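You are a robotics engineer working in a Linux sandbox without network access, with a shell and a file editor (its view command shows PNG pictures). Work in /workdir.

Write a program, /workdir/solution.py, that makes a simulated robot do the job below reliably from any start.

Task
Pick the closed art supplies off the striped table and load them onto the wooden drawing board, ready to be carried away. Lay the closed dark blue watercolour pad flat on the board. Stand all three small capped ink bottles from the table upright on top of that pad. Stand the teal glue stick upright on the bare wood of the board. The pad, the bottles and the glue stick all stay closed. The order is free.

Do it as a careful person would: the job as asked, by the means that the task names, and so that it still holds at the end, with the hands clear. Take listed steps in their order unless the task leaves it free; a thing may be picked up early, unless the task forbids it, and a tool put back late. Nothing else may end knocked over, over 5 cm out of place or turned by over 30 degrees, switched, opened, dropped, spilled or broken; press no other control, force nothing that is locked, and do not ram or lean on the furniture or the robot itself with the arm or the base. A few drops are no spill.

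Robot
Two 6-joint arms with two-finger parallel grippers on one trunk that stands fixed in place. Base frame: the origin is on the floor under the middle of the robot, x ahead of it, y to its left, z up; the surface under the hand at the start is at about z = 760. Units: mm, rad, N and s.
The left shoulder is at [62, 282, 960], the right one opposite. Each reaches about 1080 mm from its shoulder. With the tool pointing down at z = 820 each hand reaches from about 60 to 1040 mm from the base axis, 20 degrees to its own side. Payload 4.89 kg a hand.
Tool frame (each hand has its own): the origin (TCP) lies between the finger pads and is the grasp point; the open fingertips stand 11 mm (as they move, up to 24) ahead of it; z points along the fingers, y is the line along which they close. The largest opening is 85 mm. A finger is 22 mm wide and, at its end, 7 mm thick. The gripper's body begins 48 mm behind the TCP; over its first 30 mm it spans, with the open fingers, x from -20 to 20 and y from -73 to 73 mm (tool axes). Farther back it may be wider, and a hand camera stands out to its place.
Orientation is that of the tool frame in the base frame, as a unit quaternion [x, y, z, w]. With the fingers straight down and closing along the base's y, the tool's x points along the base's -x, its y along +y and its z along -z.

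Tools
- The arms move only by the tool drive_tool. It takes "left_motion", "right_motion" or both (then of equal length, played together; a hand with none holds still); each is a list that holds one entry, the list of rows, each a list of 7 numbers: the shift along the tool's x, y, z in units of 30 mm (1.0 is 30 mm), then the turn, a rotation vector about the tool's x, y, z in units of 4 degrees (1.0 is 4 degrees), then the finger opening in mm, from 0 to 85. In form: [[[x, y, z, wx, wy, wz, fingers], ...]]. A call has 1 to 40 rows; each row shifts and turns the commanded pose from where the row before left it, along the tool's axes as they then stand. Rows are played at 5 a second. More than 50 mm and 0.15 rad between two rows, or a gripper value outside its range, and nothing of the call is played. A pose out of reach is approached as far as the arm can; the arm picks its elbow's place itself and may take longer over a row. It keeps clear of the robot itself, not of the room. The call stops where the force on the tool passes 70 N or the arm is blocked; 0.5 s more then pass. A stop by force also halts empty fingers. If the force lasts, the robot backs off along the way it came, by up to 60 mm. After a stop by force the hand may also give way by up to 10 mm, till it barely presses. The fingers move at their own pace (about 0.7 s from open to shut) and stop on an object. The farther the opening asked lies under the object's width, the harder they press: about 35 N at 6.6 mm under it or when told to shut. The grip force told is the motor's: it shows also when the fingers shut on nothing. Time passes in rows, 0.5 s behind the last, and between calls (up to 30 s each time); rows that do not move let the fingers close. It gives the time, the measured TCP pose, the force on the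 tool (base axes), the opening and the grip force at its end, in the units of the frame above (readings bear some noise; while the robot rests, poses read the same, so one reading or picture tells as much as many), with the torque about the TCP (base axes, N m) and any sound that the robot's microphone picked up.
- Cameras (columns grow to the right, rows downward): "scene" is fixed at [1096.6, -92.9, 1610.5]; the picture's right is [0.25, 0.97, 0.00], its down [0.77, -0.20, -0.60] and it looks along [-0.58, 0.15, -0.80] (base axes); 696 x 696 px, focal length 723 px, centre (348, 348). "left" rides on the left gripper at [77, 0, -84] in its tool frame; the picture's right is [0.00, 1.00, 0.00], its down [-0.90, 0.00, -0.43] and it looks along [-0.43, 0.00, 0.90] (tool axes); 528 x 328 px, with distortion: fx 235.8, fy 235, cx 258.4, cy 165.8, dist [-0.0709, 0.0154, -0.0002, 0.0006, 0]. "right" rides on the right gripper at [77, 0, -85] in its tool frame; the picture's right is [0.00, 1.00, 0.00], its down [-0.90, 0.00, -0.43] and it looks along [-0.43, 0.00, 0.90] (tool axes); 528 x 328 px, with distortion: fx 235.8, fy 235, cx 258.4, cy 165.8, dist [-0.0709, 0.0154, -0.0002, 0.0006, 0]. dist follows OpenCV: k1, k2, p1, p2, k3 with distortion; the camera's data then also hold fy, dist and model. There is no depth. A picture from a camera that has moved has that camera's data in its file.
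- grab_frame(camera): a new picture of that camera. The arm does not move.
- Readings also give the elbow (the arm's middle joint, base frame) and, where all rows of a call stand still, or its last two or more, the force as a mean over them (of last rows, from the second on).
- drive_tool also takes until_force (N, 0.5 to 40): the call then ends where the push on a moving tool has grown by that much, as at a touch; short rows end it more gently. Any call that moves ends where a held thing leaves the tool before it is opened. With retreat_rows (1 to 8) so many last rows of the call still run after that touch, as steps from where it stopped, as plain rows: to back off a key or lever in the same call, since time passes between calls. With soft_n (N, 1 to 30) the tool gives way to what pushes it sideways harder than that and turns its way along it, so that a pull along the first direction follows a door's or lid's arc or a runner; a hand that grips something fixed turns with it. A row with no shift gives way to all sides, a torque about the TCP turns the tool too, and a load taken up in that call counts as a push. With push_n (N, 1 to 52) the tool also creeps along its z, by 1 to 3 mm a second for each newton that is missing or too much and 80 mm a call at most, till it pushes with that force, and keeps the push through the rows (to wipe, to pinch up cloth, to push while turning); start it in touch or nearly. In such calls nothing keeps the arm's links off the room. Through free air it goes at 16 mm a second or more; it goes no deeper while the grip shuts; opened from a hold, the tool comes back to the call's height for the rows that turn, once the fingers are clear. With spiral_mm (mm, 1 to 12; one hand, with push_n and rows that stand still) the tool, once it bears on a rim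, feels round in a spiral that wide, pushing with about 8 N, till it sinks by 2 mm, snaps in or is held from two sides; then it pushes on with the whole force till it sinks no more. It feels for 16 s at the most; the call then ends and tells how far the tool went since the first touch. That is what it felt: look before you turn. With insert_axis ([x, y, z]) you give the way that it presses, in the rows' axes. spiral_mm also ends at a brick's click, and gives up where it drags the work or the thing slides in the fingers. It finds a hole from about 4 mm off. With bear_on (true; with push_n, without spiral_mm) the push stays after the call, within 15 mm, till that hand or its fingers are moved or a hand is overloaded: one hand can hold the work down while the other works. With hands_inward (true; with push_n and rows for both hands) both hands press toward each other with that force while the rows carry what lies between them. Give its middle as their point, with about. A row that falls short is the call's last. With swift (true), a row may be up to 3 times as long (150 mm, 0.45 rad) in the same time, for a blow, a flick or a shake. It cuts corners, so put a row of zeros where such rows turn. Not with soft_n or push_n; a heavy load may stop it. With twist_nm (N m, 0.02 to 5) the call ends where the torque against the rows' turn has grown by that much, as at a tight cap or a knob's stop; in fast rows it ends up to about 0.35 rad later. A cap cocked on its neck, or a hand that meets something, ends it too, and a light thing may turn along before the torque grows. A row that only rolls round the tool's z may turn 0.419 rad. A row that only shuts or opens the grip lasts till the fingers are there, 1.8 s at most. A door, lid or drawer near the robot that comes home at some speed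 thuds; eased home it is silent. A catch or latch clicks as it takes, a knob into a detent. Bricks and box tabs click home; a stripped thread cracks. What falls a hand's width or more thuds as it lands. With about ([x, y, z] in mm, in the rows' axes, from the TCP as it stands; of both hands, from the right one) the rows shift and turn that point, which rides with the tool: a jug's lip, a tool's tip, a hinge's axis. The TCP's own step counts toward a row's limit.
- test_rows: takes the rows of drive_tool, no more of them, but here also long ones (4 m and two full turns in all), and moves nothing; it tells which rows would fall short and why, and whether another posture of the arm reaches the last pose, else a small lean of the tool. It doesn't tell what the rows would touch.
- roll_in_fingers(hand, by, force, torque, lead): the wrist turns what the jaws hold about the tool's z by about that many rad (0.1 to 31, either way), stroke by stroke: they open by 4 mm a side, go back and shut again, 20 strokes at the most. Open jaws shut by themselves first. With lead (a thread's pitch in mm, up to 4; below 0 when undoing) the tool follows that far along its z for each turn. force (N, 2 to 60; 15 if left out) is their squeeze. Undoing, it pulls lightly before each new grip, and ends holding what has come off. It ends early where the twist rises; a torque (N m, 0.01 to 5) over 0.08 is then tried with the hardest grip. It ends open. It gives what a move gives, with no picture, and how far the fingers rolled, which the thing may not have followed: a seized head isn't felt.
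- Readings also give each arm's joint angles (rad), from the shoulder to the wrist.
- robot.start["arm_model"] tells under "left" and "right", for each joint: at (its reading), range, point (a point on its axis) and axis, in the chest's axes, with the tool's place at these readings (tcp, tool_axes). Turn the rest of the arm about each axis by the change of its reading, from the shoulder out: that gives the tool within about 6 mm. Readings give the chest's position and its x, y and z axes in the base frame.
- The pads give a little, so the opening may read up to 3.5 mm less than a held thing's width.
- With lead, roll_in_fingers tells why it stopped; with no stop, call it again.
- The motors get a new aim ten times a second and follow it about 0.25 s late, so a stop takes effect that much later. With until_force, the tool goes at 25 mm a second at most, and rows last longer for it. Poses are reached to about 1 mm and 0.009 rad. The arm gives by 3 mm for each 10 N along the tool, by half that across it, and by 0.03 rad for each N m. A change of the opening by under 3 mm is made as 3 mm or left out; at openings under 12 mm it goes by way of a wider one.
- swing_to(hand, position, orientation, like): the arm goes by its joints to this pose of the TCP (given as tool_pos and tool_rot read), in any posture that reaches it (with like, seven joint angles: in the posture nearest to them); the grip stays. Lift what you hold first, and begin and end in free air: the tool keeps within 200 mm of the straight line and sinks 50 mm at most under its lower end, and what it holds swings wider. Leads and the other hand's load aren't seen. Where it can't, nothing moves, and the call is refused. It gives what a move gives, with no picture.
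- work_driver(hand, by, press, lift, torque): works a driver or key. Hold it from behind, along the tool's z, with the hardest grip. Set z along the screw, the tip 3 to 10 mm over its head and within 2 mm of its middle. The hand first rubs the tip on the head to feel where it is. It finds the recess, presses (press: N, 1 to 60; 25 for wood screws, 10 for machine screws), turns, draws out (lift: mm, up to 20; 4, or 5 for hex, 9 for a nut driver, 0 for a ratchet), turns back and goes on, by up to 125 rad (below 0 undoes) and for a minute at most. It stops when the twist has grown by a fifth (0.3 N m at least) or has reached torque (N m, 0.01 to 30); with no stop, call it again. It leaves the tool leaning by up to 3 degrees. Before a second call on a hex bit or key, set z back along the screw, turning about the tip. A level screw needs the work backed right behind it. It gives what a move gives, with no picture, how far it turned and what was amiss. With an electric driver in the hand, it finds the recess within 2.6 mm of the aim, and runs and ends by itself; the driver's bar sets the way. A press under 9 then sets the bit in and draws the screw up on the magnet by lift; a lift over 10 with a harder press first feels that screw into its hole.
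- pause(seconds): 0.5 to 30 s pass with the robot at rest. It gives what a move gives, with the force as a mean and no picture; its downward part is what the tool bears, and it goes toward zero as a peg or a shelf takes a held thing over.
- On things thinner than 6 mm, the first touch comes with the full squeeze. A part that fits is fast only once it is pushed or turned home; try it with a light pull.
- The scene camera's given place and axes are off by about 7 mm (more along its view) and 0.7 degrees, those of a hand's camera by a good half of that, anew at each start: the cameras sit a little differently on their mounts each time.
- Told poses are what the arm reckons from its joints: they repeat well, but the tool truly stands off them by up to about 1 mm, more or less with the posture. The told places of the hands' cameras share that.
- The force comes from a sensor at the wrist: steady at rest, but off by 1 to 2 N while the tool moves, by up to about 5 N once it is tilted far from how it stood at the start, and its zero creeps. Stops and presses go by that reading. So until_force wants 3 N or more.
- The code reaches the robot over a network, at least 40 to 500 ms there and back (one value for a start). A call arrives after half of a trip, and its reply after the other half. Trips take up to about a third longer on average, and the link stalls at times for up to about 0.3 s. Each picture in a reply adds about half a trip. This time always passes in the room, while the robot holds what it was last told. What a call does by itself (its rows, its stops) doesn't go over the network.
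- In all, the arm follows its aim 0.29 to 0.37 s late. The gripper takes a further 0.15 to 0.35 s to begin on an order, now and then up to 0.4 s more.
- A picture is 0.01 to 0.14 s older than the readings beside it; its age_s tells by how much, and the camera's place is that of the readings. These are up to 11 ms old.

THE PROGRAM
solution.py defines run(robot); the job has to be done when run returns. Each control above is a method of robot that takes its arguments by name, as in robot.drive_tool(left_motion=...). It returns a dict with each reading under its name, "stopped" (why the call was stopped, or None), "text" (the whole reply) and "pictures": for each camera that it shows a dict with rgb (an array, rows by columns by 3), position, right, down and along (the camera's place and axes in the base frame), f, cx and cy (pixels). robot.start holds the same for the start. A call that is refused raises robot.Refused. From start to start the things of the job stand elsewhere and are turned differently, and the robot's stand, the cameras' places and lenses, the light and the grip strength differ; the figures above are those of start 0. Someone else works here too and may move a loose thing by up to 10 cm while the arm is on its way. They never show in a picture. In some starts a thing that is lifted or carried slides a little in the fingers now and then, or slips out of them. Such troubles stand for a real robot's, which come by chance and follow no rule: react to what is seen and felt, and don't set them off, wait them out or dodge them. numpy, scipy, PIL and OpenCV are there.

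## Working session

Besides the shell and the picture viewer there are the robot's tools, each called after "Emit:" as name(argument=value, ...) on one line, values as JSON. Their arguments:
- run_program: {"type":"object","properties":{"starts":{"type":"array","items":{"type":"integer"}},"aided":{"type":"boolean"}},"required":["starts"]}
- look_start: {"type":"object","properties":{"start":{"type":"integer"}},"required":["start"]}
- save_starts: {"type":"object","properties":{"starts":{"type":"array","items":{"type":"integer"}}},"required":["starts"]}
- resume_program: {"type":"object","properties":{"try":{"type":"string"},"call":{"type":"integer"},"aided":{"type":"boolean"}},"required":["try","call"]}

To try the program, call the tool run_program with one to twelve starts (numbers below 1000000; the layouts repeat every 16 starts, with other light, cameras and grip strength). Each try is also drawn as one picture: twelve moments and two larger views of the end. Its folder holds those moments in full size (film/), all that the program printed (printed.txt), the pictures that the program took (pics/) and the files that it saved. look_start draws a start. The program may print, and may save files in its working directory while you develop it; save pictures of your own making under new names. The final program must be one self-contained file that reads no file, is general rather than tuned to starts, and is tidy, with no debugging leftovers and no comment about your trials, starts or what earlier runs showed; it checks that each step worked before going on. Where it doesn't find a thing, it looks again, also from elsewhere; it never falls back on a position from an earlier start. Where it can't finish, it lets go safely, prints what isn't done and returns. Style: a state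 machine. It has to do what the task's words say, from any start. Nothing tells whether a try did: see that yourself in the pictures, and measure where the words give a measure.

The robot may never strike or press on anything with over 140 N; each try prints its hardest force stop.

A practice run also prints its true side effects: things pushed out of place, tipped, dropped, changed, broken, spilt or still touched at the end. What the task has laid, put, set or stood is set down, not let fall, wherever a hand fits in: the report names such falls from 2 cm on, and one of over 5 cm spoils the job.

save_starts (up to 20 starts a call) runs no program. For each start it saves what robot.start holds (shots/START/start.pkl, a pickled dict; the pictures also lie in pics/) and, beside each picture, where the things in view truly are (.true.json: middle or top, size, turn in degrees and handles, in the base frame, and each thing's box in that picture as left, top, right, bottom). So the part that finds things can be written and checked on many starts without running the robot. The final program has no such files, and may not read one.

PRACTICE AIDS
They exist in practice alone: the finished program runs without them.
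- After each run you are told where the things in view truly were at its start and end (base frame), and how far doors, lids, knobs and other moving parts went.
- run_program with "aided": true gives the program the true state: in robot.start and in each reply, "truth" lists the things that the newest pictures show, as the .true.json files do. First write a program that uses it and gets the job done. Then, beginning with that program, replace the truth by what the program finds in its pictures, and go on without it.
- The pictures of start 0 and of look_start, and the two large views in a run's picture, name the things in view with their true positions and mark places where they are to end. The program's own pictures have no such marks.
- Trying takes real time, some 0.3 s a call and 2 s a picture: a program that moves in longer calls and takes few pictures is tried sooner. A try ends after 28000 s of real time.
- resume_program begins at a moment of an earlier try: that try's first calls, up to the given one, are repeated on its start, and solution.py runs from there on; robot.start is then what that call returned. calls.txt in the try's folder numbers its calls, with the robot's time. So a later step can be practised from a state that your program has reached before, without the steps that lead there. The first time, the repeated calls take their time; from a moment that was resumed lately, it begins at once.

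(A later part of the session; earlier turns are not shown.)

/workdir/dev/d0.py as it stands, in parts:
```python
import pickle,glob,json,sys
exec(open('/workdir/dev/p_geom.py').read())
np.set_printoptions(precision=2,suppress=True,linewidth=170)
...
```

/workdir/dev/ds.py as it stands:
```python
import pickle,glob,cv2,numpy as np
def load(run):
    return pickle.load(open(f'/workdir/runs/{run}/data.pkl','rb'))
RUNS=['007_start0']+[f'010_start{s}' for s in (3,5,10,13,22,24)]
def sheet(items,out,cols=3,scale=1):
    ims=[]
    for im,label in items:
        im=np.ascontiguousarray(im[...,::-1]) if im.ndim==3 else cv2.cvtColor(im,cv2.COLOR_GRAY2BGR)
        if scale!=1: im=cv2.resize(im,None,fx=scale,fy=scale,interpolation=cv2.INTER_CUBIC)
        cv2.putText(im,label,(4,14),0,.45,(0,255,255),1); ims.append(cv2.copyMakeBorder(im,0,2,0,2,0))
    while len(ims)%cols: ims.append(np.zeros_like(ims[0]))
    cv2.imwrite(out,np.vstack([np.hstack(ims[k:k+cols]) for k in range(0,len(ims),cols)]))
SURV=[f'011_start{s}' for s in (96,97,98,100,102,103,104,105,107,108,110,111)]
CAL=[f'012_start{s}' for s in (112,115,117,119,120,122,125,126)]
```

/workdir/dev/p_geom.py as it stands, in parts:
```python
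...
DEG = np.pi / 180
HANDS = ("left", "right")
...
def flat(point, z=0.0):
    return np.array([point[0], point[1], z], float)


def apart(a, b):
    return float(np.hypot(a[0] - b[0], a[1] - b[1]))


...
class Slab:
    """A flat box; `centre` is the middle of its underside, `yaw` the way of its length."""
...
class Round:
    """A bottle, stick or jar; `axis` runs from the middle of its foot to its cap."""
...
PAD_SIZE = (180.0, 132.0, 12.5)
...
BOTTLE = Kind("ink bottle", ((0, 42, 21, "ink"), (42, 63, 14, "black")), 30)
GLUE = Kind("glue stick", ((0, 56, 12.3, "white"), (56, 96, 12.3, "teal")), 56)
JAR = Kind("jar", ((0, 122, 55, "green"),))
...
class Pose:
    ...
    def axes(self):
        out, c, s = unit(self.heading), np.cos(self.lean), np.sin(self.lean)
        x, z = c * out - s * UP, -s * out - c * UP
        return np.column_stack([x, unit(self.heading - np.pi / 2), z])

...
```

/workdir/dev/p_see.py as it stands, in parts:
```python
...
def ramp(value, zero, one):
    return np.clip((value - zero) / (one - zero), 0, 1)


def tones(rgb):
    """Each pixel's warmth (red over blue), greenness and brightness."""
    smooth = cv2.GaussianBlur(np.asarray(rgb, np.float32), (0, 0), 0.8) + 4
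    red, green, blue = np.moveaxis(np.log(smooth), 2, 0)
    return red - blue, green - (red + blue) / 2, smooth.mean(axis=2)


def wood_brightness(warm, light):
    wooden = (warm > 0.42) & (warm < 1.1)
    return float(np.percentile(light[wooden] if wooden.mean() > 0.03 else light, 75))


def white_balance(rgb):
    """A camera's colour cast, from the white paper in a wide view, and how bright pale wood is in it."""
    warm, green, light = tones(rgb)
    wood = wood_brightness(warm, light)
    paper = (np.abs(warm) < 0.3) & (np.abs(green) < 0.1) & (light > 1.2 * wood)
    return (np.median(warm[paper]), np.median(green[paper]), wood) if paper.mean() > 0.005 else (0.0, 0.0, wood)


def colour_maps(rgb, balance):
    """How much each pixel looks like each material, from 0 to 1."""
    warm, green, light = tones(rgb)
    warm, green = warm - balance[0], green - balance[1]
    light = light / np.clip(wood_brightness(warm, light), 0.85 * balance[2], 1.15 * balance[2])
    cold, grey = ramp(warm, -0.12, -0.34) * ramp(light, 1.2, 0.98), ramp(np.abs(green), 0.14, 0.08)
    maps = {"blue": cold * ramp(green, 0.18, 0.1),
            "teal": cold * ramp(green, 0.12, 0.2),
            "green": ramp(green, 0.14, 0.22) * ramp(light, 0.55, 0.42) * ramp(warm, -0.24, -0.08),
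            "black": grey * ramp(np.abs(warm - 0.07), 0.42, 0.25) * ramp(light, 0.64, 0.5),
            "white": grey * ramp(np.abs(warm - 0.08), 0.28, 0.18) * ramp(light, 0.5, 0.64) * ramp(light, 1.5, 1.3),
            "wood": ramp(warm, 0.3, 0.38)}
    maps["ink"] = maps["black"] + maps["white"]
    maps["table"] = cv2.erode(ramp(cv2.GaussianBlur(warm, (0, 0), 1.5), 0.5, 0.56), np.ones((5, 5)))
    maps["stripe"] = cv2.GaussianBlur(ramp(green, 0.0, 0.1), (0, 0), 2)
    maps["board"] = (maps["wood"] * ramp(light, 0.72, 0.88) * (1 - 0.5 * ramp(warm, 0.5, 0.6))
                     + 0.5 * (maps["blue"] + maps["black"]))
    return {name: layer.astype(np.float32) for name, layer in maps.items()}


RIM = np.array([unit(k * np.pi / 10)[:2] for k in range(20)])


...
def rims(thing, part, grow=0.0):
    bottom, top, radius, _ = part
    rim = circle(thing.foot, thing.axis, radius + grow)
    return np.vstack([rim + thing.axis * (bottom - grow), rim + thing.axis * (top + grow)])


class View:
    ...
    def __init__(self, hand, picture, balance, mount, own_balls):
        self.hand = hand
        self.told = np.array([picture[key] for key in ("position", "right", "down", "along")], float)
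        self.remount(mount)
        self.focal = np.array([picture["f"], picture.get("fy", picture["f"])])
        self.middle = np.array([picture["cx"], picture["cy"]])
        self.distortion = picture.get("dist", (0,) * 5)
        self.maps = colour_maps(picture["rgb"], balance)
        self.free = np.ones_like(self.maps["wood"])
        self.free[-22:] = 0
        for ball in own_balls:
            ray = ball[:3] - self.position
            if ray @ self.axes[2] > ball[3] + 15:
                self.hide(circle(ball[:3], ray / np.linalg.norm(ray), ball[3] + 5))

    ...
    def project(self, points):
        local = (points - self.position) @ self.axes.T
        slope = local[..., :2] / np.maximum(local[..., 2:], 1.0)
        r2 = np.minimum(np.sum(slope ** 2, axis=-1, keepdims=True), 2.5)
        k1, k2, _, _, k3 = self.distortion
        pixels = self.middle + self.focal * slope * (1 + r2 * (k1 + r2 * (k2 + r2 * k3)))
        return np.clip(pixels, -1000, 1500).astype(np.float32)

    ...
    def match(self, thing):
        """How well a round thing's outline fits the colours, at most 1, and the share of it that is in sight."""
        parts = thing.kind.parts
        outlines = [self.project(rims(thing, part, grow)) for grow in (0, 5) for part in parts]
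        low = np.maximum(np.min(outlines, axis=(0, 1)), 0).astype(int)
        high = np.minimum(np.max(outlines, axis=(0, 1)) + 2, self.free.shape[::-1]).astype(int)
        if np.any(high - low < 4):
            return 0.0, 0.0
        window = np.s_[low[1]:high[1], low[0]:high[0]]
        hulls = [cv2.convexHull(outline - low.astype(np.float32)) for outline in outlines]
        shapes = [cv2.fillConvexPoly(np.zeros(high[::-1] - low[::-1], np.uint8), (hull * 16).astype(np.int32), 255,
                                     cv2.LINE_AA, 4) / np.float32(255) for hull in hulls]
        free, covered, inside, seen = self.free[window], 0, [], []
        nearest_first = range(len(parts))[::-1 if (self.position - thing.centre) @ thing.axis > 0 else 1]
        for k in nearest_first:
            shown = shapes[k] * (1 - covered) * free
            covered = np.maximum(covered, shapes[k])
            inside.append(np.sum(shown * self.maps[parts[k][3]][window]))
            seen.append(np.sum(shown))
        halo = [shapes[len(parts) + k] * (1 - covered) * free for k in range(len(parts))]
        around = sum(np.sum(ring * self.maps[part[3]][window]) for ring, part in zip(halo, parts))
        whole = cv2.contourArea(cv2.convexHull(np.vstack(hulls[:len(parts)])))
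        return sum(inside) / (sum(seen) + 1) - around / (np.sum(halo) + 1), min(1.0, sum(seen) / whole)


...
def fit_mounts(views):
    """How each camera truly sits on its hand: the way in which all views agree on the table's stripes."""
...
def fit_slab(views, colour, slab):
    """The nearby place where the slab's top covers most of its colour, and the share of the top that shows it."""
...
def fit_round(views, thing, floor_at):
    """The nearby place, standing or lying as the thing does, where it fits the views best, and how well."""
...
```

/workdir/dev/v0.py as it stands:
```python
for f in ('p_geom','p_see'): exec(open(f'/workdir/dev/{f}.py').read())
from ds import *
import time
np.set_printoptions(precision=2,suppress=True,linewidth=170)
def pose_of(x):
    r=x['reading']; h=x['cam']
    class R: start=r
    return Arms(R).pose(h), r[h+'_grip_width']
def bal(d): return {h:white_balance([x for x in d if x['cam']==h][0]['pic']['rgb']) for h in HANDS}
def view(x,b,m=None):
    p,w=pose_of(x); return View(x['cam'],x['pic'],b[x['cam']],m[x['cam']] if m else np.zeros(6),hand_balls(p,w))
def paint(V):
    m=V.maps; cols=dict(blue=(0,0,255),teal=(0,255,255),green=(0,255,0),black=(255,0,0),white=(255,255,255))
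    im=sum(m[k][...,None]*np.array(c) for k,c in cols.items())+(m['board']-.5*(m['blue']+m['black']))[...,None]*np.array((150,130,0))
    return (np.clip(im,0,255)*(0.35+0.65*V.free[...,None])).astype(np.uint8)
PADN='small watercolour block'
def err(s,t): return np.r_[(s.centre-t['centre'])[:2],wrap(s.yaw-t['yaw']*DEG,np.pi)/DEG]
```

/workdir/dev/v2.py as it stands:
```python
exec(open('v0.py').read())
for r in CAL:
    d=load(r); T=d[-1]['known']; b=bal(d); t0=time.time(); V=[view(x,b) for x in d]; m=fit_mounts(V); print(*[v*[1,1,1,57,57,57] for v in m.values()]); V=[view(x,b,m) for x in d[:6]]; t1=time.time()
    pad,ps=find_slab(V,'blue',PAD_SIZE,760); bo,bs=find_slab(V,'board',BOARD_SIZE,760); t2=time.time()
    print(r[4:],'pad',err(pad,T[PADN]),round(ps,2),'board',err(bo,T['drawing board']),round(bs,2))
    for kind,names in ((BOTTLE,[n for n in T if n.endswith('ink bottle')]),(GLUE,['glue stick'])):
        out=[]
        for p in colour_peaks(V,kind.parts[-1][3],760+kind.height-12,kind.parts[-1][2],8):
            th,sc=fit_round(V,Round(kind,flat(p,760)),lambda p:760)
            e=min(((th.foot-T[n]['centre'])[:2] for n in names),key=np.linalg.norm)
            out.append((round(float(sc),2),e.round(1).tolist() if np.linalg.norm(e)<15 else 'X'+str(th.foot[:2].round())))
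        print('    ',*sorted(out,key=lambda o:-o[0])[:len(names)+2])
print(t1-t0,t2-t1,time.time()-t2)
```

```bash
cd /workdir/dev && cat > s2.py <<'EOF'
exec(open('v0.py').read())
import json
R=[];it=[]
for s in list(range(16))+list(range(200,260)):
    st=pickle.load(open(f'/workdir/shots/{s}/start.pkl','rb'))
    for c in HANDS:
        rgb=st['pictures'][c]['rgb']; sm=cv2.GaussianBlur(rgb.astype(np.float32),(0,0),.8)+4
        u,v,L=tones(rgb); wh=sm[...,2]>np.percentile(sm[...,2],98.5)
        g=rgb.astype(np.float32).mean(2); noise=np.median(abs(g-cv2.GaussianBlur(g,(0,0),1)))
        gx=cv2.Sobel(cv2.GaussianBlur(g,(0,0),.6),cv2.CV_32F,1,0); sharp=np.percentile(abs(gx),99.5)/np.percentile(L,99)
        R.append([s,c=='left',np.median(u[wh]),np.median(v[wh]),np.median(L[wh]),np.percentile(u,75)-np.median(u[wh]),np.percentile(L,70),np.percentile(L,5),noise,sharp]); it.append((rgb,f'{s}{c}'))
R=np.array(R); print(np.percentile(R[:,2:],[0,2,10,50,90,98,100],axis=0))
idx=[]
for k in range(2,10):
    o=np.argsort(R[:,k])
    for i in (o[0],o[1],o[-1],o[-2]):
        if i not in idx: idx.append(i)
print(R[idx]); sheet([it[i] for i in idx[:25]],'/tmp/a.png',5,.62)
EOF
python s2.py
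```

```text
[[ -0.11  -0.02 140.46   0.59  86.02  14.36   0.54   0.88]
 [ -0.09  -0.02 145.07   0.62  89.36  16.04   0.59   0.97]
 [ -0.05  -0.01 160.19   0.65  95.95  18.33   0.76   1.02]
 [  0.01   0.   175.88   0.68 107.19  22.26   1.05   1.23]
 [  0.07   0.02 203.26   0.73 124.83  27.35   1.47   1.4 ]
 [  0.1    0.03 227.05   0.74 140.95  29.81   1.66   1.54]
 [  0.11   0.03 237.45   0.75 151.7   31.99   1.81   1.64]]
[[246.     1.    -0.11  -0.   160.9    0.73 107.6   22.83   0.59   1.29]
 [244.     1.    -0.09   0.02 147.72   0.7   86.02  16.14   1.53   1.34]
 [213.     1.     0.11  -0.01 155.63   0.67 111.19  21.48   0.86   1.38]
 [259.     1.     0.11  -0.   174.55   0.66 105.27  21.09   1.23   1.15]
 [ 14.     1.    -0.04  -0.02 190.01   0.65 123.83  26.06   0.57   1.14]
 [230.     1.     0.03  -0.02 149.36   0.67  96.81  19.66   0.72   1.31]
 [219.     1.    -0.02   0.03 145.72   0.69  98.26  17.26   1.3    1.45]
 [224.     1.     0.05   0.03 150.59   0.68  87.67  16.04   1.13   1.34]
 [216.     1.     0.1    0.01 140.46   0.71  93.84  19.02   0.79   1.29]
 [208.     1.    -0.03   0.   143.75   0.69  94.93  15.1    1.22   1.32]
 [242.     1.    -0.01   0.01 237.45   0.64 151.7   29.89   1.17   1.3 ]
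 [239.     0.     0.     0.01 230.64   0.6  141.49  28.83   1.4    1.13]
 [  5.     0.    -0.02  -0.01 229.     0.59 142.56  31.99   1.36   1.26]
 [214.     0.    -0.06   0.03 162.16   0.75  90.72  18.27   1.21   1.25]
 [203.     0.     0.07   0.02 149.38   0.74  86.98  18.23   0.83   1.14]
 [202.     1.    -0.02   0.01 144.7    0.67  91.22  14.36   1.5    1.54]
 [  1.     1.     0.01  -0.01 145.06   0.7   95.09  14.6    0.98   1.45]
 [  9.     0.    -0.01  -0.01 224.61   0.65 133.22  30.04   1.21   0.97]
 [220.     1.     0.08  -0.   150.8    0.68  98.92  18.25   0.54   1.12]
 [205.     1.     0.03   0.02 152.46   0.67  96.32  18.79   0.57   1.14]
 [204.     0.     0.09   0.   227.1    0.72 132.43  29.82   1.81   1.07]
 [230.     0.    -0.07  -0.02 192.88   0.69 106.34  27.34   1.73   1.12]
 [  7.     0.    -0.05   0.   191.73   0.69 108.85  25.63   0.85   0.88]
 [229.     0.     0.01   0.01 181.17   0.69 107.16  23.09   1.38   0.96]
 [201.     1.    -0.05   0.01 219.77   0.66 141.1   29.56   1.17   1.64]
 [258.     1.     0.02   0.   163.44   0.67 103.28  21.47   0.77   1.55]]
```

View /tmp/a.png

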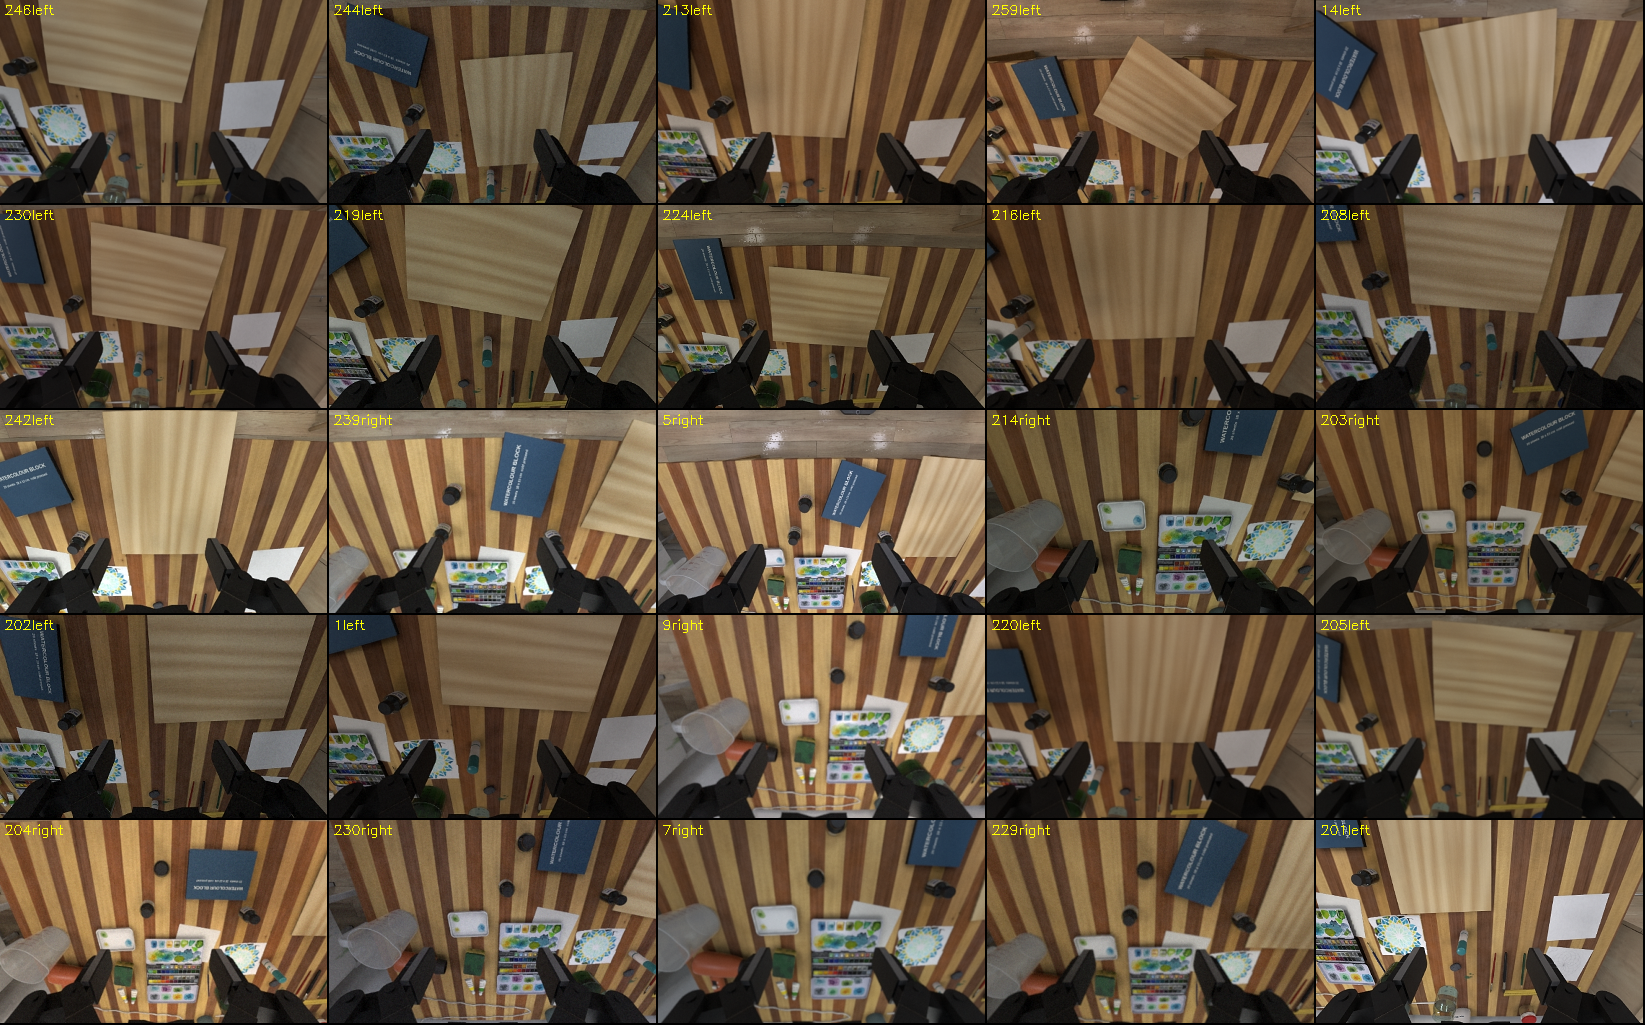

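Emit:
save_starts(starts=[117])

```text
shots/117: start.pkl, pics/000_scene.true.json, pics/000_right.true.json, pics/000_left.true.json
```

```bash
cd /workdir/dev && cat > s3.py <<'EOF'
exec(open('v0.py').read())
def st(rgb):
    sm=cv2.GaussianBlur(rgb.astype(np.float32),(0,0),.8)+4
    u,v,L=tones(rgb); wh=sm[...,2]>np.percentile(sm[...,2],98.5)
    return np.array([np.median(u[wh]),np.median(v[wh]),np.median(L[wh]),np.percentile(u,75)-np.median(u[wh]),np.percentile(L,70),np.percentile(L,5),np.percentile(L,.5)])
s=pickle.load(open('/workdir/shots/117/start.pkl','rb'))
for c in HANDS: print('start',c,st(s['pictures'][c]['rgb']))
for x in load(CAL[2]): print(x['tag'],x['cam'],st(x['pic']['rgb']))
for r in CAL+SURV+RUNS:
    d=load(r); print(r,*[st(x['pic']['rgb'])[[0,3,5]] for x in d if x['tag'] in('s1','afterpad')])
print({k:v for k,v in load(CAL[2])[1]['pic'].items() if k!='rgb'})
EOF
python s3.py; ls ../runs/012_start117 ../runs/012_start117/pics | head -40; cat ../runs/012_start117/calls.txt | cut -c1-200
```

```text
start left [ -0.01  -0.01 171.04   0.67 104.46  20.86  10.22]
start right [ -0.24   0.03 177.05   0.67 100.43  22.08  11.42]
s0 left [  0.02  -0.02 160.27   0.62  96.92  19.99   9.38]
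s0 right [ -0.25   0.04 166.54   0.64  99.43  20.89  10.51]
s1 left [  0.01  -0.01 172.66   0.67 104.74  20.65  10.1 ]
s1 right [ -0.25   0.03 188.83   0.67 116.03  25.22  12.83]
s2 left [ -0.01   0.01 165.56   0.69  99.29  18.76   9.15]
s2 right [ -0.23   0.03 190.58   0.65 119.85  24.75  12.38]
s3 left [  0.01  -0.02 172.93   0.65 106.61  18.65  12.01]
s3 right [ -0.25   0.04 192.1    0.65 108.32  22.92  14.25]
s4 left [ -0.04   0.02 176.09   0.68 102.06  17.93  11.28]
s4 right [ -0.23   0.03 187.27   0.62 105.82  20.17  13.92]
012_start112 [ 0.02  0.7  20.05] [ 0.02  0.7  20.96]
012_start115 [ 0.07  0.69 20.51] [ 0.09  0.69 27.3 ]
012_start117 [ 0.01  0.67 20.65] [-0.25  0.67 25.22]
012_start119 [ 0.    0.72 15.9 ] [-0.01  0.69 25.5 ]
012_start120 [ 0.04  0.74 22.47] [ 0.07  0.73 22.5 ]
012_start122 [-0.01  0.73 19.13] [ 0.07  0.74 21.97]
012_start125 [-0.03  0.73 21.53] [ 0.05  0.76 24.59]
012_start126 [-0.01  0.73 19.29] [-0.04  0.75 21.37]
011_start96 [ 0.02  0.67 22.13] [ 0.03  0.7  27.88]
011_start97 [-0.08  0.72 22.54] [ 0.04  0.71 27.18]
011_start98 [-0.03  0.72 21.54] [ 0.06  0.69 25.98]
011_start100 [-0.01  0.71 22.8 ] [ 0.01  0.69 24.92]
011_start102 [-0.01  0.71 18.21] [ 0.02  0.7  20.64]
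011_start103 [-0.03  0.7  33.04] [-0.01  0.7  20.74]
011_start104 [ 0.01  0.73 21.39] [-0.07  0.68 25.12]
011_start105 [-0.01  0.71 17.02] [-0.01  0.69 20.86]
011_start107 [-0.02  0.69 26.  ] [-0.01  0.72 25.5 ]
011_start108 [-0.04  0.71 19.66] [ 0.    0.74 19.87]
011_start110 [ 0.04  0.73 24.25] [-0.    0.74 22.3 ]
011_start111 [ 0.03  0.75 22.29] [ 0.03  0.74 25.26]
007_start0 [ 0.03  0.63 20.13] [ 0.03  0.65 20.65] [ 0.03  0.64 19.93] [ 0.03  0.65 21.72] [ 0.03  0.64 19.75] [ 0.03  0.65 22.76] [ 0.03  0.65 18.79] [ 0.03  0.66 22.34]
010_start3 [ 0.05  0.62 21.36] [ 0.08  0.67 20.4 ]
010_start5 [-0.05  0.62 26.  ] [-0.02  0.61 35.47]
010_start10 [-0.    0.64 25.24] [ 0.05  0.68 27.68]
010_start13 [-0.04  0.65 23.51] [ 0.08  0.71 24.21]
010_start22 [-0.01  0.66 17.11] [-0.02  0.69 22.28]
010_start24 [ 0.08  0.65 25.97] [-0.    0.67 26.23]
{'position': array([ 403.3, -200.6, 1184.4]), 'right': array([0., 1., 0.]), 'down': array([ 0.9 , -0.  ,  0.43]), 'along': array([ 0.43, -0.  , -0.9 ]), 'f': 235.8, 'cx': 258.4, 'cy': 165.8, 'fy': 235.0, 'dist': array([-0.07,  0.02, -0.  ,  0.  ,  0.  ]), 'model': 'radial', 'age_s': 0.035}
../runs/012_start117:
calls.txt
data.pkl
film
film.png
pics
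printed.txt
solution.py

../runs/012_start117/pics:
000_left.json
000_left.png
000_right.json
000_right.png
000_scene.json
000_scene.png
002_left.json
002_left.png
003_right.json
003_right.png
006_left.json
006_left.png
007_right.json
007_right.png
009_left.json
009_left.png
010_right.json
010_right.png
013_left.json
013_left.png
014_right.json
014_right.png
017_left.json
017_left.png
018_right.json
018_right.png
1 2.2 s drive_tool
2 2.4 s grab_frame
3 2.8 s grab_frame
4 5.8 s drive_tool
5 6.0 s grab_frame
6 6.4 s grab_frame
7 9.2 s drive_tool
8 9.5 s grab_frame
9 9.9 s grab_frame
10 14.3 s drive_tool
11 14.6 s grab_frame
12 14.9 s grab_frame
13 20.5 s drive_tool
14 20.8 s grab_frame
15 21.2 s grab_frame
```

```bash
cd /workdir/dev && python - <<'EOF'
s=open('p_see.py').read()
a=s.index('def white_balance'); b=s.index('def colour_maps')
s=s[:a]+'''def white_balance(rgb):
    """A camera's colour cast and the brightness of pale wood, from a wide view of the table and the paper on it."""
    warm, green, light = tones(rgb)
    cast = np.percentile(warm, 75) - 0.68
    wood = wood_brightness(warm - cast, light)
    paper = (np.abs(warm - cast) < 0.2) & (light > 1.25 * wood) & (np.max(rgb, axis=2) < 250)
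    if paper.mean() > 0.005:
        return np.median(warm[paper]), np.median(green[paper]), wood
    return cast, np.percentile(green, 85) - 0.11, wood


'''+s[b:]
open('p_see.py','w').write(s)
EOF
cat > v3.py <<'EOF'
exec(open('v0.py').read())
it=[]
for r in CAL[2:5]:
    d=load(r); T=d[-1]['known']; b=bal(d); V=[view(x,b) for x in d]; m=fit_mounts(V); V=[view(x,b,m) for x in d]; print(b,m)
    for n in ['red ink bottle','blue ink bottle','glue stick']:
        th=Round(GLUE if 'glue' in n else BOTTLE,flat(T[n]['centre'],760)); k=0
        for v,x in zip(V,d):
            sc,vis=v.match(th)
            if vis<.9 or k>=4: continue
            k+=1
            c=v.project(th.centre); M=np.array([[4,0,100-4*c[0]],[0,4,100-4*c[1]]],float)
            im=cv2.warpAffine(np.clip(x['pic']['rgb']*1.5,0,255).astype(np.uint8),M,(200,200),flags=cv2.INTER_CUBIC)
            for p in th.kind.parts: cv2.polylines(im,[(cv2.convexHull(v.project(rims(th,p)))[:,0]*4+M[:,2]).round().astype(np.int32)],True,(0,255,0))
            f,s2=fit_round([v],th,lambda p:760)
            it.append((im,f'{sc:.2f} {s2:.2f} {(f.foot-th.foot)[:2].round()}'))
sheet(it,'/tmp/a.png',8)
EOF
python v3.py
```

```text
{'left': (np.float32(0.018470764), np.float32(-0.022236824), 112.41101837158203), 'right': (np.float32(-0.23201609), np.float32(0.029231787), 108.37893676757812)} {'left': array([ 2.93,  0.26, -1.22,  0.01, -0.01,  0.  ]), 'right': array([ -0.76,  -3.93, -11.28,   0.01,  -0.01,   0.  ])}
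{'left': (np.float32(0.05049038), np.float32(-0.0063421726), 101.58480834960938), 'right': (np.float32(0.0042262077), np.float32(0.01098156), 105.686767578125)} {'left': array([ 7.37,  2.9 , -0.25,  0.01, -0.  , -0.01]), 'right': array([ 3.22, -0.44, -1.9 , -0.  , -0.  , -0.  ])}
{'left': (np.float32(0.106787205), np.float32(0.027130127), 113.21627807617188), 'right': (np.float32(0.09895706), np.float32(0.021166086), 113.62671661376953)} {'left': array([ 3.49,  0.89,  0.89,  0.01, -0.  , -0.  ]), 'right': array([ 3.66,  0.76,  3.55, -0.  ,  0.  , -0.  ])}
```

View /tmp/a.png

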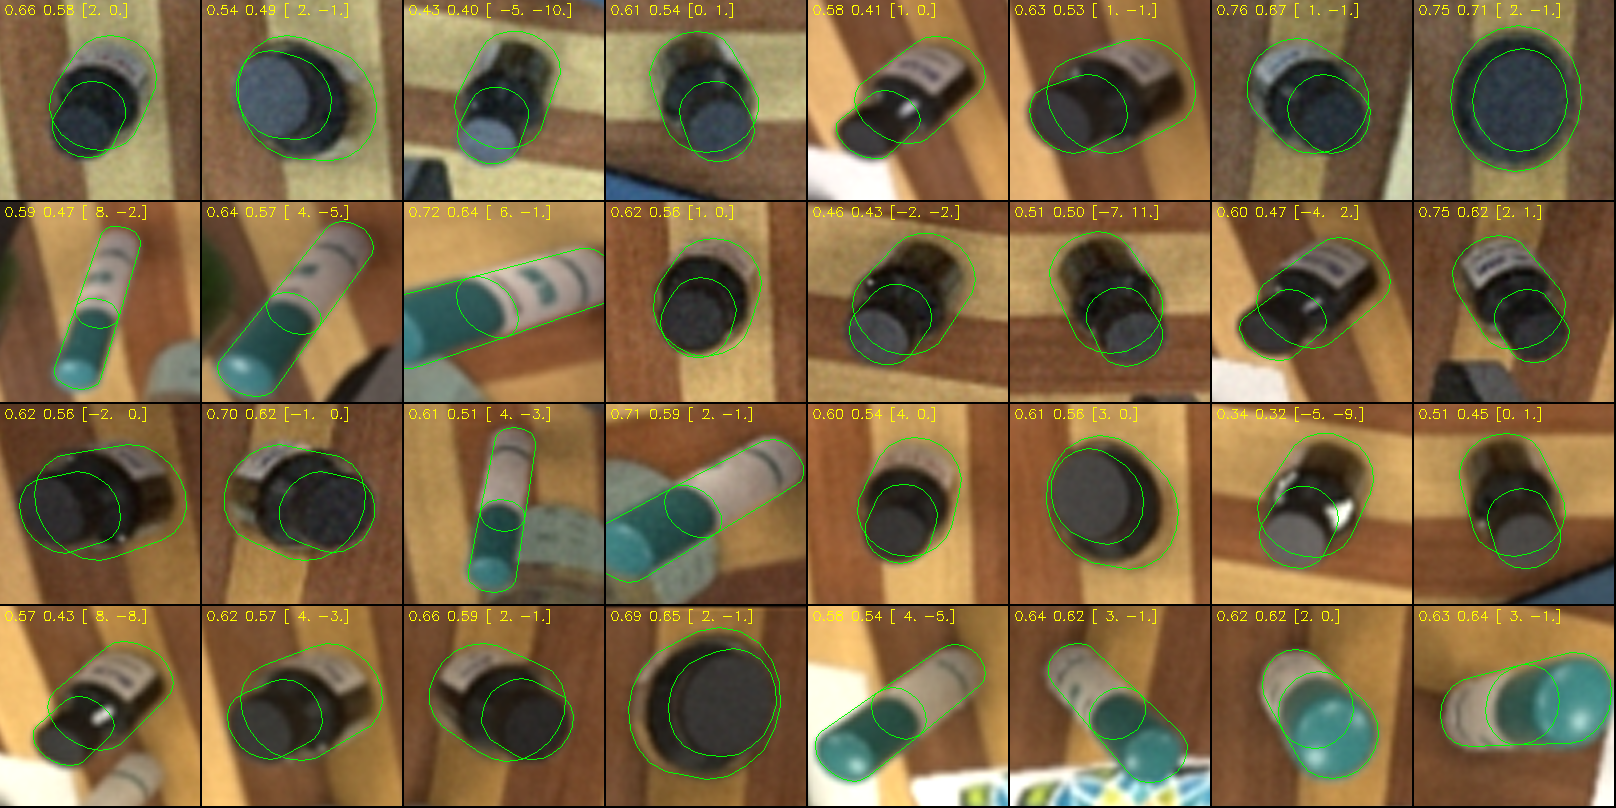

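```bash
cd /workdir/dev && python - <<'EOF'
s=open('p_see.py').read()
a=s.index('def colour_maps'); b=s.index('RIM =')
s=s[:a]+'''def colour_maps(rgb, balance):
    """How much each pixel looks like each material, from 0 to 1."""
    warm, green, light = tones(rgb)
    warm, green = warm - balance[0], green - balance[1]
    light = light / np.clip(wood_brightness(warm, light), 0.85 * balance[2], 1.15 * balance[2])
    cold, grey = ramp(warm, -0.12, -0.34) * ramp(light, 1.35, 1.1), ramp(np.abs(green), 0.14, 0.08)
    wood = ramp(warm, 0.3, 0.38) * ramp(green, -0.16, -0.11) * ramp(light, 0.3, 0.44)
    blue = cold * ramp(green, 0.18, 0.1)
    black = grey * ramp(np.abs(warm - 0.07), 0.42, 0.25) * ramp(light, 0.72, 0.56)
    maps = {"blue": blue,
            "black": black,
            "teal": cold * ramp(green, 0.12, 0.2),
            "green": ramp(green, 0.14, 0.22) * ramp(light, 0.55, 0.42) * ramp(warm, -0.24, -0.08),
            "white": grey * ramp(np.abs(warm - 0.08), 0.28, 0.18) * ramp(light, 0.45, 0.6) * ramp(light, 1.5, 1.3),
            "object": (1 - wood - blue) * ramp(light, 1.4, 1.2),
            "board": wood * ramp(light, 0.72, 0.88) * (1 - 0.5 * ramp(warm, 0.5, 0.6)) + 0.5 * (blue + black),
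            "table": cv2.erode(ramp(cv2.GaussianBlur(warm, (0, 0), 1.5), 0.5, 0.56), np.ones((5, 5))),
            "stripe": cv2.GaussianBlur(ramp(green, 0.0, 0.1), (0, 0), 2)}
    return {name: layer.astype(np.float32) for name, layer in maps.items()}


'''+s[b:]
s=s.replace('np.ones_like(self.maps["wood"])','np.ones_like(self.maps["blue"])').replace('for grow in (0, 5)','for grow in (-1, 5)')
open('p_see.py','w').write(s)
s=open('p_geom.py').read()
s=s.replace('"ink"','"object"').replace('((0, 56, 12.3, "white"), (56, 96, 12.3, "teal"))','((0, 59, 12.3, "white"), (59, 97, 12.3, "teal"))')
open('p_geom.py','w').write(s)
EOF
cat > v4.py <<'EOF'
exec(open('v0.py').read())
import os
def mounts(r,d,b):
    f=f'/tmp/m_{r}.pkl'
    if not os.path.exists(f): pickle.dump(fit_mounts([view(x,b) for x in d if x['tag'] in ('survey','far','padhover','hover','afterpad','s0','s1','s2','s3','s4')]),open(f,'wb'))
    return pickle.load(open(f,'rb'))
if __name__=='__main__':
  for r in RUNS:
    d=load(r); b=bal(d); m=mounts(r,d,b); print(r,*[v*[1,1,1,57,57,57] for v in m.values()]); out={}
    for i,x in enumerate(d):
        T={t['name']:t for t in x['truth']}; V=view(x,b,m)
        if x['tag'] in('hover','low','released'):
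            p=pose_of(x)[0].pos; n=min([n for n in T if n.endswith('ink bottle') or n=='glue stick'],key=lambda n:apart(T[n]['centre'],p)); z=T[n]['foot_top_z'][0]
            th=Round(GLUE if 'glue' in n else BOTTLE,flat(T[n]['centre'],z)+[3,3,0]); f,s=fit_round([V],th,lambda p:z)
            e=pose_of(x)[0].axes[:2,:2].T@(f.foot-T[n]['centre'])[:2]
            out.setdefault(x['tag'],[]).append(f'{n[:2]} {s:.2f} {e.round()}')
        if x['tag'] in('padhover','padlow','over') and PADN in T:
            t=T[PADN]; f,s=fit_slab([V],'blue',Slab(flat(t['centre'],round(t['foot_top_z'][0]))+[3,3,0],t['yaw']*DEG+.02,PAD_SIZE))
            out.setdefault(x['tag'],[]).append(f'{s:.2f} {err(f,t).round()}')
    for k,v in out.items(): print('   ',k,*v)
EOF
python v2.py | grep -v '^\['; python v4.py
```

```text
start112 pad [ 0.   -1.    0.24] 0.93 board [-1.    0.   -0.16] 0.95
     (0.75, [-1.0, 0.0]) (0.7, [0.0, -1.0]) (0.65, [-1.0, -2.0]) (0.45, 'X[ 942. -524.]') (0.24, 'X[1235.  -68.]')
     (0.75, [0.0, 0.0]) (0.19, 'X[ 992. -127.]') (0.18, 'X[ 835. -207.]')
start115 pad [-1.   0.5  0. ] 0.92 board [-0.5   2.   -0.16] 0.97
     (0.76, [0.0, 1.0]) (0.67, [1.0, 0.0]) (0.67, [-1.0, -2.0]) (0.42, 'X[ 996. -526.]') (0.27, 'X[1180.  163.]')
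     (0.65, [2.0, 1.0]) (0.15, 'X[1041. -127.]') (0.14, 'X[ 875. -206.]')
start117 pad [ 1.    1.   -0.33] 0.92 board [ 0.   -1.    0.43] 0.96
     (0.77, [1.0, 0.0]) (0.7, [1.0, -4.0]) (0.69, [2.0, -2.0]) (0.47, 'X[ 953. -572.]') (0.25, 'X[1238.  -84.]')
     (0.68, [1.0, -1.0]) (0.17, 'X[ 835. -252.]') (0.14, 'X[1006. -174.]')
start119 pad [-1.    0.5   0.28] 0.93 board [-2.5  -0.5  -0.12] 0.96
     (0.75, [-1.0, -1.0]) (0.69, [-1.0, -1.0]) (0.62, [-4.0, -2.0]) (0.51, 'X[ 899. -522.]') (0.3, 'X[1194.  -36.]')
     (0.74, [-1.0, -2.0]) (0.18, 'X[ 791. -207.]') (0.15, 'X[ 948. -126.]')
start120 pad [ 1.5  -1.    0.28] 0.92 board [ 1.5   0.   -0.43] 0.97
     (0.73, [2.0, -1.0]) (0.67, [2.0, -1.0]) (0.65, [-1.0, -2.0]) (0.47, 'X[ 943. -526.]') (0.22, 'X[1239.  -69.]')
     (0.72, [2.0, -1.0]) (0.19, 'X[ 989. -128.]') (0.18, 'X[ 835. -208.]')
start122 pad [ 1.   -0.5  -0.43] 0.93 board [ 1.    0.   -0.28] 0.93
     (0.73, [2.0, 0.0]) (0.67, [3.0, 1.0]) (0.66, [1.0, 0.0]) (0.46, 'X[ 944. -520.]') (0.25, 'X[1239.  -35.]')
     (0.71, [1.0, 1.0]) (0.19, 'X[ 990. -126.]') (0.18, 'X[ 835. -206.]')
start125 pad [-3.   -1.5   0.28] 0.93 board [-2.    0.5   0.31] 0.93
     (0.74, [-1.0, -1.0]) (0.71, [1.0, -1.0]) (0.62, [-1.0, -2.0]) (0.46, 'X[ 948. -468.]') (0.22, 'X[ 776. -709.]')
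     (0.74, [-1.0, -1.0]) (0.19, 'X[ 834. -166.]') (0.11, 'X[ 825. -118.]')
start126 pad [-2.5   0.   -0.19] 0.92 board [-1.5   0.    0.07] 0.97
     (0.73, [0.0, 0.0]) (0.65, [1.0, -1.0]) (0.64, [-2.0, -2.0]) (0.46, 'X[ 947. -519.]') (0.26, 'X[1237.  -37.]')
     (0.75, [0.0, 0.0]) (0.18, 'X[ 831. -205.]') (0.18, 'X[ 988. -127.]')
1.4946236610412598 0.41959571838378906 0.6504545211791992
007_start0 [ 1.46  2.11 -2.21  0.2   0.06  0.5 ] [ 3.87  2.43 -4.92  0.04 -0.01  0.57]
    padhover 0.94 [ 2. -2. -0.] 0.91 [-2. -2.  0.] 0.92 [ 0. -2.  1.] 0.93 [6. 2. 0.] 0.92 [ 3. -0.  0.] 0.90 [ 2. -3. -0.] 0.93 [ 4.  0. -0.] 0.90 [ 3. -2. -1.]
    padlow 0.96 [ 0. -2. -0.] 0.94 [ 0. -2.  1.] 0.96 [-9. -6.  2.] 0.93 [-1.  3. -1.] 0.96 [ 0. -2. -1.] 0.94 [ 1. -2.  0.] 0.96 [ 5. -2.  0.] 0.94 [ 2. -1.  0.]
    hover bl 0.61 [-2. -0.] re 0.81 [-1. -2.] gr 0.81 [-1. -2.] gl 0.85 [0. 1.]
    low bl 0.79 [-3.  0.] re 0.75 [-2. -2.] gr 0.79 [-2. -2.] gl 0.92 [1. 1.]
    over 0.77 [1. 0. 0.] 0.59 [ 2. -2.  0.] 0.62 [ 4.  0. -0.] 0.82 [ 3. -0.  1.]
    released bl 0.72 [-1.  0.] re 0.73 [ 1. -1.] gr 0.46 [0. 0.] gl 0.93 [1. 1.]
010_start3 [ -0.19  -0.76 -10.81   0.02   0.11   0.03] [-1.75 -3.13 -0.02 -0.05 -0.09  0.  ]
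    padhover 0.93 [ 0. -2.  0.] 0.92 [-2. -4.  0.] 0.93 [ 0. -3. -0.] 0.91 [-2. -3. -0.]
    padlow 0.88 [-0. -3. -1.] 0.86 [3. 6. 5.] 0.92 [-1. -1.  0.] 0.93 [-1.  0.  1.]
    hover bl 0.55 [-4.  1.] re 0.79 [ 0. -2.] gr 0.79 [-1. -2.] gl 0.79 [-2.  0.]
    low bl 0.79 [-4.  1.] re 0.72 [-1. -2.] gr 0.76 [-0. -2.] gl 0.62 [-2.  1.]
    over 0.80 [ 2.  0. -0.] 0.69 [ 2. -4.  0.] 0.44 [ 1. -4.  1.] 0.78 [ 5. -8.  4.]
    released bl 0.78 [-2.  0.] re 0.65 [ 5. -2.] gr 0.63 [ 2. -1.] gl 0.74 [-1.  1.]
010_start5 [ 4.97 -9.35  2.02 -0.11 -0.31  0.6 ] [-1.54 -4.77  3.54 -0.23 -0.13 -0.2 ]
    padhover 0.92 [-3.  4.  0.] 0.93 [4. 1. 1.]
    padlow 0.90 [-1.  1.  3.] 0.95 [3. 0. 3.]
    hover bl 0.70 [ 1. -0.] re 0.84 [ 2. -0.] gr 0.83 [ 2. -0.] gl 0.82 [ 1. -0.]
    low bl 0.83 [-1. -0.] re 0.79 [ 3. -0.] gr 0.82 [ 3. -0.] gl 0.62 [-1. -0.]
    over 0.77 [-2.  1.  1.] 0.63 [-2. -2.  1.] 0.65 [ 2. -3.  1.] 0.50 [3. 3. 1.]
    released bl 0.75 [ 1. -1.] re 0.81 [4. 0.] gr 0.46 [ 3. -0.] gl 0.75 [ 3. -0.]
010_start10 [ 1.27 -1.87 -0.99 -0.25  0.42  0.68] [-2.62 -0.91 -3.49 -0.1   0.45  0.21]
    padhover 0.92 [-0. -2. -1.] 0.90 [ 1. -1.  0.]
    padlow 0.95 [-1.  6.  1.] 0.93 [3. 7. 0.]
    hover bl 0.55 [-4.  1.] re 0.80 [-4.  1.] gr 0.80 [-5.  0.] gl 0.79 [2. 2.]
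    low bl 0.82 [-4.  2.] re 0.82 [-5.  2.] gr 0.69 [-3.  1.] gl 0.63 [2. 2.]
    over 0.76 [2. 1. 0.] 0.62 [ 2. -2.  0.] 0.67 [ 2. -2. -0.] 0.78 [5. 0. 1.]
    released bl 0.81 [-2.  1.] re 0.72 [-2.  0.] gr 0.36 [ 1. -0.] gl 0.77 [-4.  1.]
010_start13 [ 0.18 -3.95  3.4   0.23  0.34  0.08] [ 3.26  3.02 -3.84 -0.66  0.3   0.33]
    padhover 0.90 [-9. -1.  1.] 0.91 [-2. -4. -0.]
    padlow 0.91 [-1. 11.  5.] 0.93 [ 3.  6. -0.]
    hover bl 0.54 [ 3. -4.] re 0.83 [ 2. -3.] gr 0.78 [-5.  1.] gl 0.80 [ 5. -3.]
    low bl 0.80 [ 3. -3.] re 0.80 [ 2. -3.] gr 0.68 [-4.  1.] gl 0.91 [ 5. -4.]
    over 0.80 [-6. -2. -0.] 0.65 [-6. -5. -1.] 0.65 [-2.  2.  1.] 0.98 [-3. -5.  3.]
    released bl 0.83 [ 6. -3.] re 0.78 [ 5. -2.] gr 0.41 [-0.  1.] gl 0.90 [ 6. -3.]
010_start22 [ 0.88  0.71  0.16 -0.24 -0.19  0.05] [  2.4  -12.6    5.21   0.39  -0.26  -0.22]
    padhover 0.92 [-0. -0.  1.] 0.93 [-14.   0.  -0.]
    padlow 0.93 [-1.  6. -0.] 0.96 [-9. 17. -5.]
    hover bl 0.64 [-4. -1.] re 0.79 [-4.  1.] gr 0.77 [11. -1.] gl 0.82 [-2.  0.]
    low bl 0.82 [-4.  0.] re 0.80 [-4. -0.] gr 0.79 [10. -1.] gl 0.92 [-1.  1.]
    over 0.80 [-1.  1.  0.] 0.67 [-1.  0.  0.] 0.65 [ -5. -12.   0.] 0.87 [0. 1. 1.]
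    released bl 0.82 [0. 1.] re 0.72 [-1.  0.] gr 0.28 [-6. -0.] gl 0.91 [-1.  1.]
010_start24 [-0.96 -1.42  5.49 -0.1  -0.1  -0.22] [ 2.16 -0.94  1.54 -0.25 -0.25  0.27]
    padhover 0.91 [ 2.  2. -0.] 0.92 [-6.  0.  0.]
    padlow 0.95 [-1.  7.  1.] 0.94 [-1. -2.  0.]
    hover bl 0.78 [ 1. -0.] re 0.78 [ 2. -1.] gr 0.78 [1. 3.] gl 0.79 [ 4. -1.]
    low bl 0.66 [ 2. -1.] re 0.80 [1. 0.] gr 0.79 [2. 3.] gl 0.88 [ 3. -0.]
    over 0.75 [-3.  2.  0.] 0.64 [-2. -2. -0.] 0.63 [-2.  0.  0.] 0.50 [3. 3. 1.]
    released bl 0.74 [6. 1.] re 0.75 [5. 1.] gr 0.55 [4. 3.] gl 0.93 [4. 0.]
```

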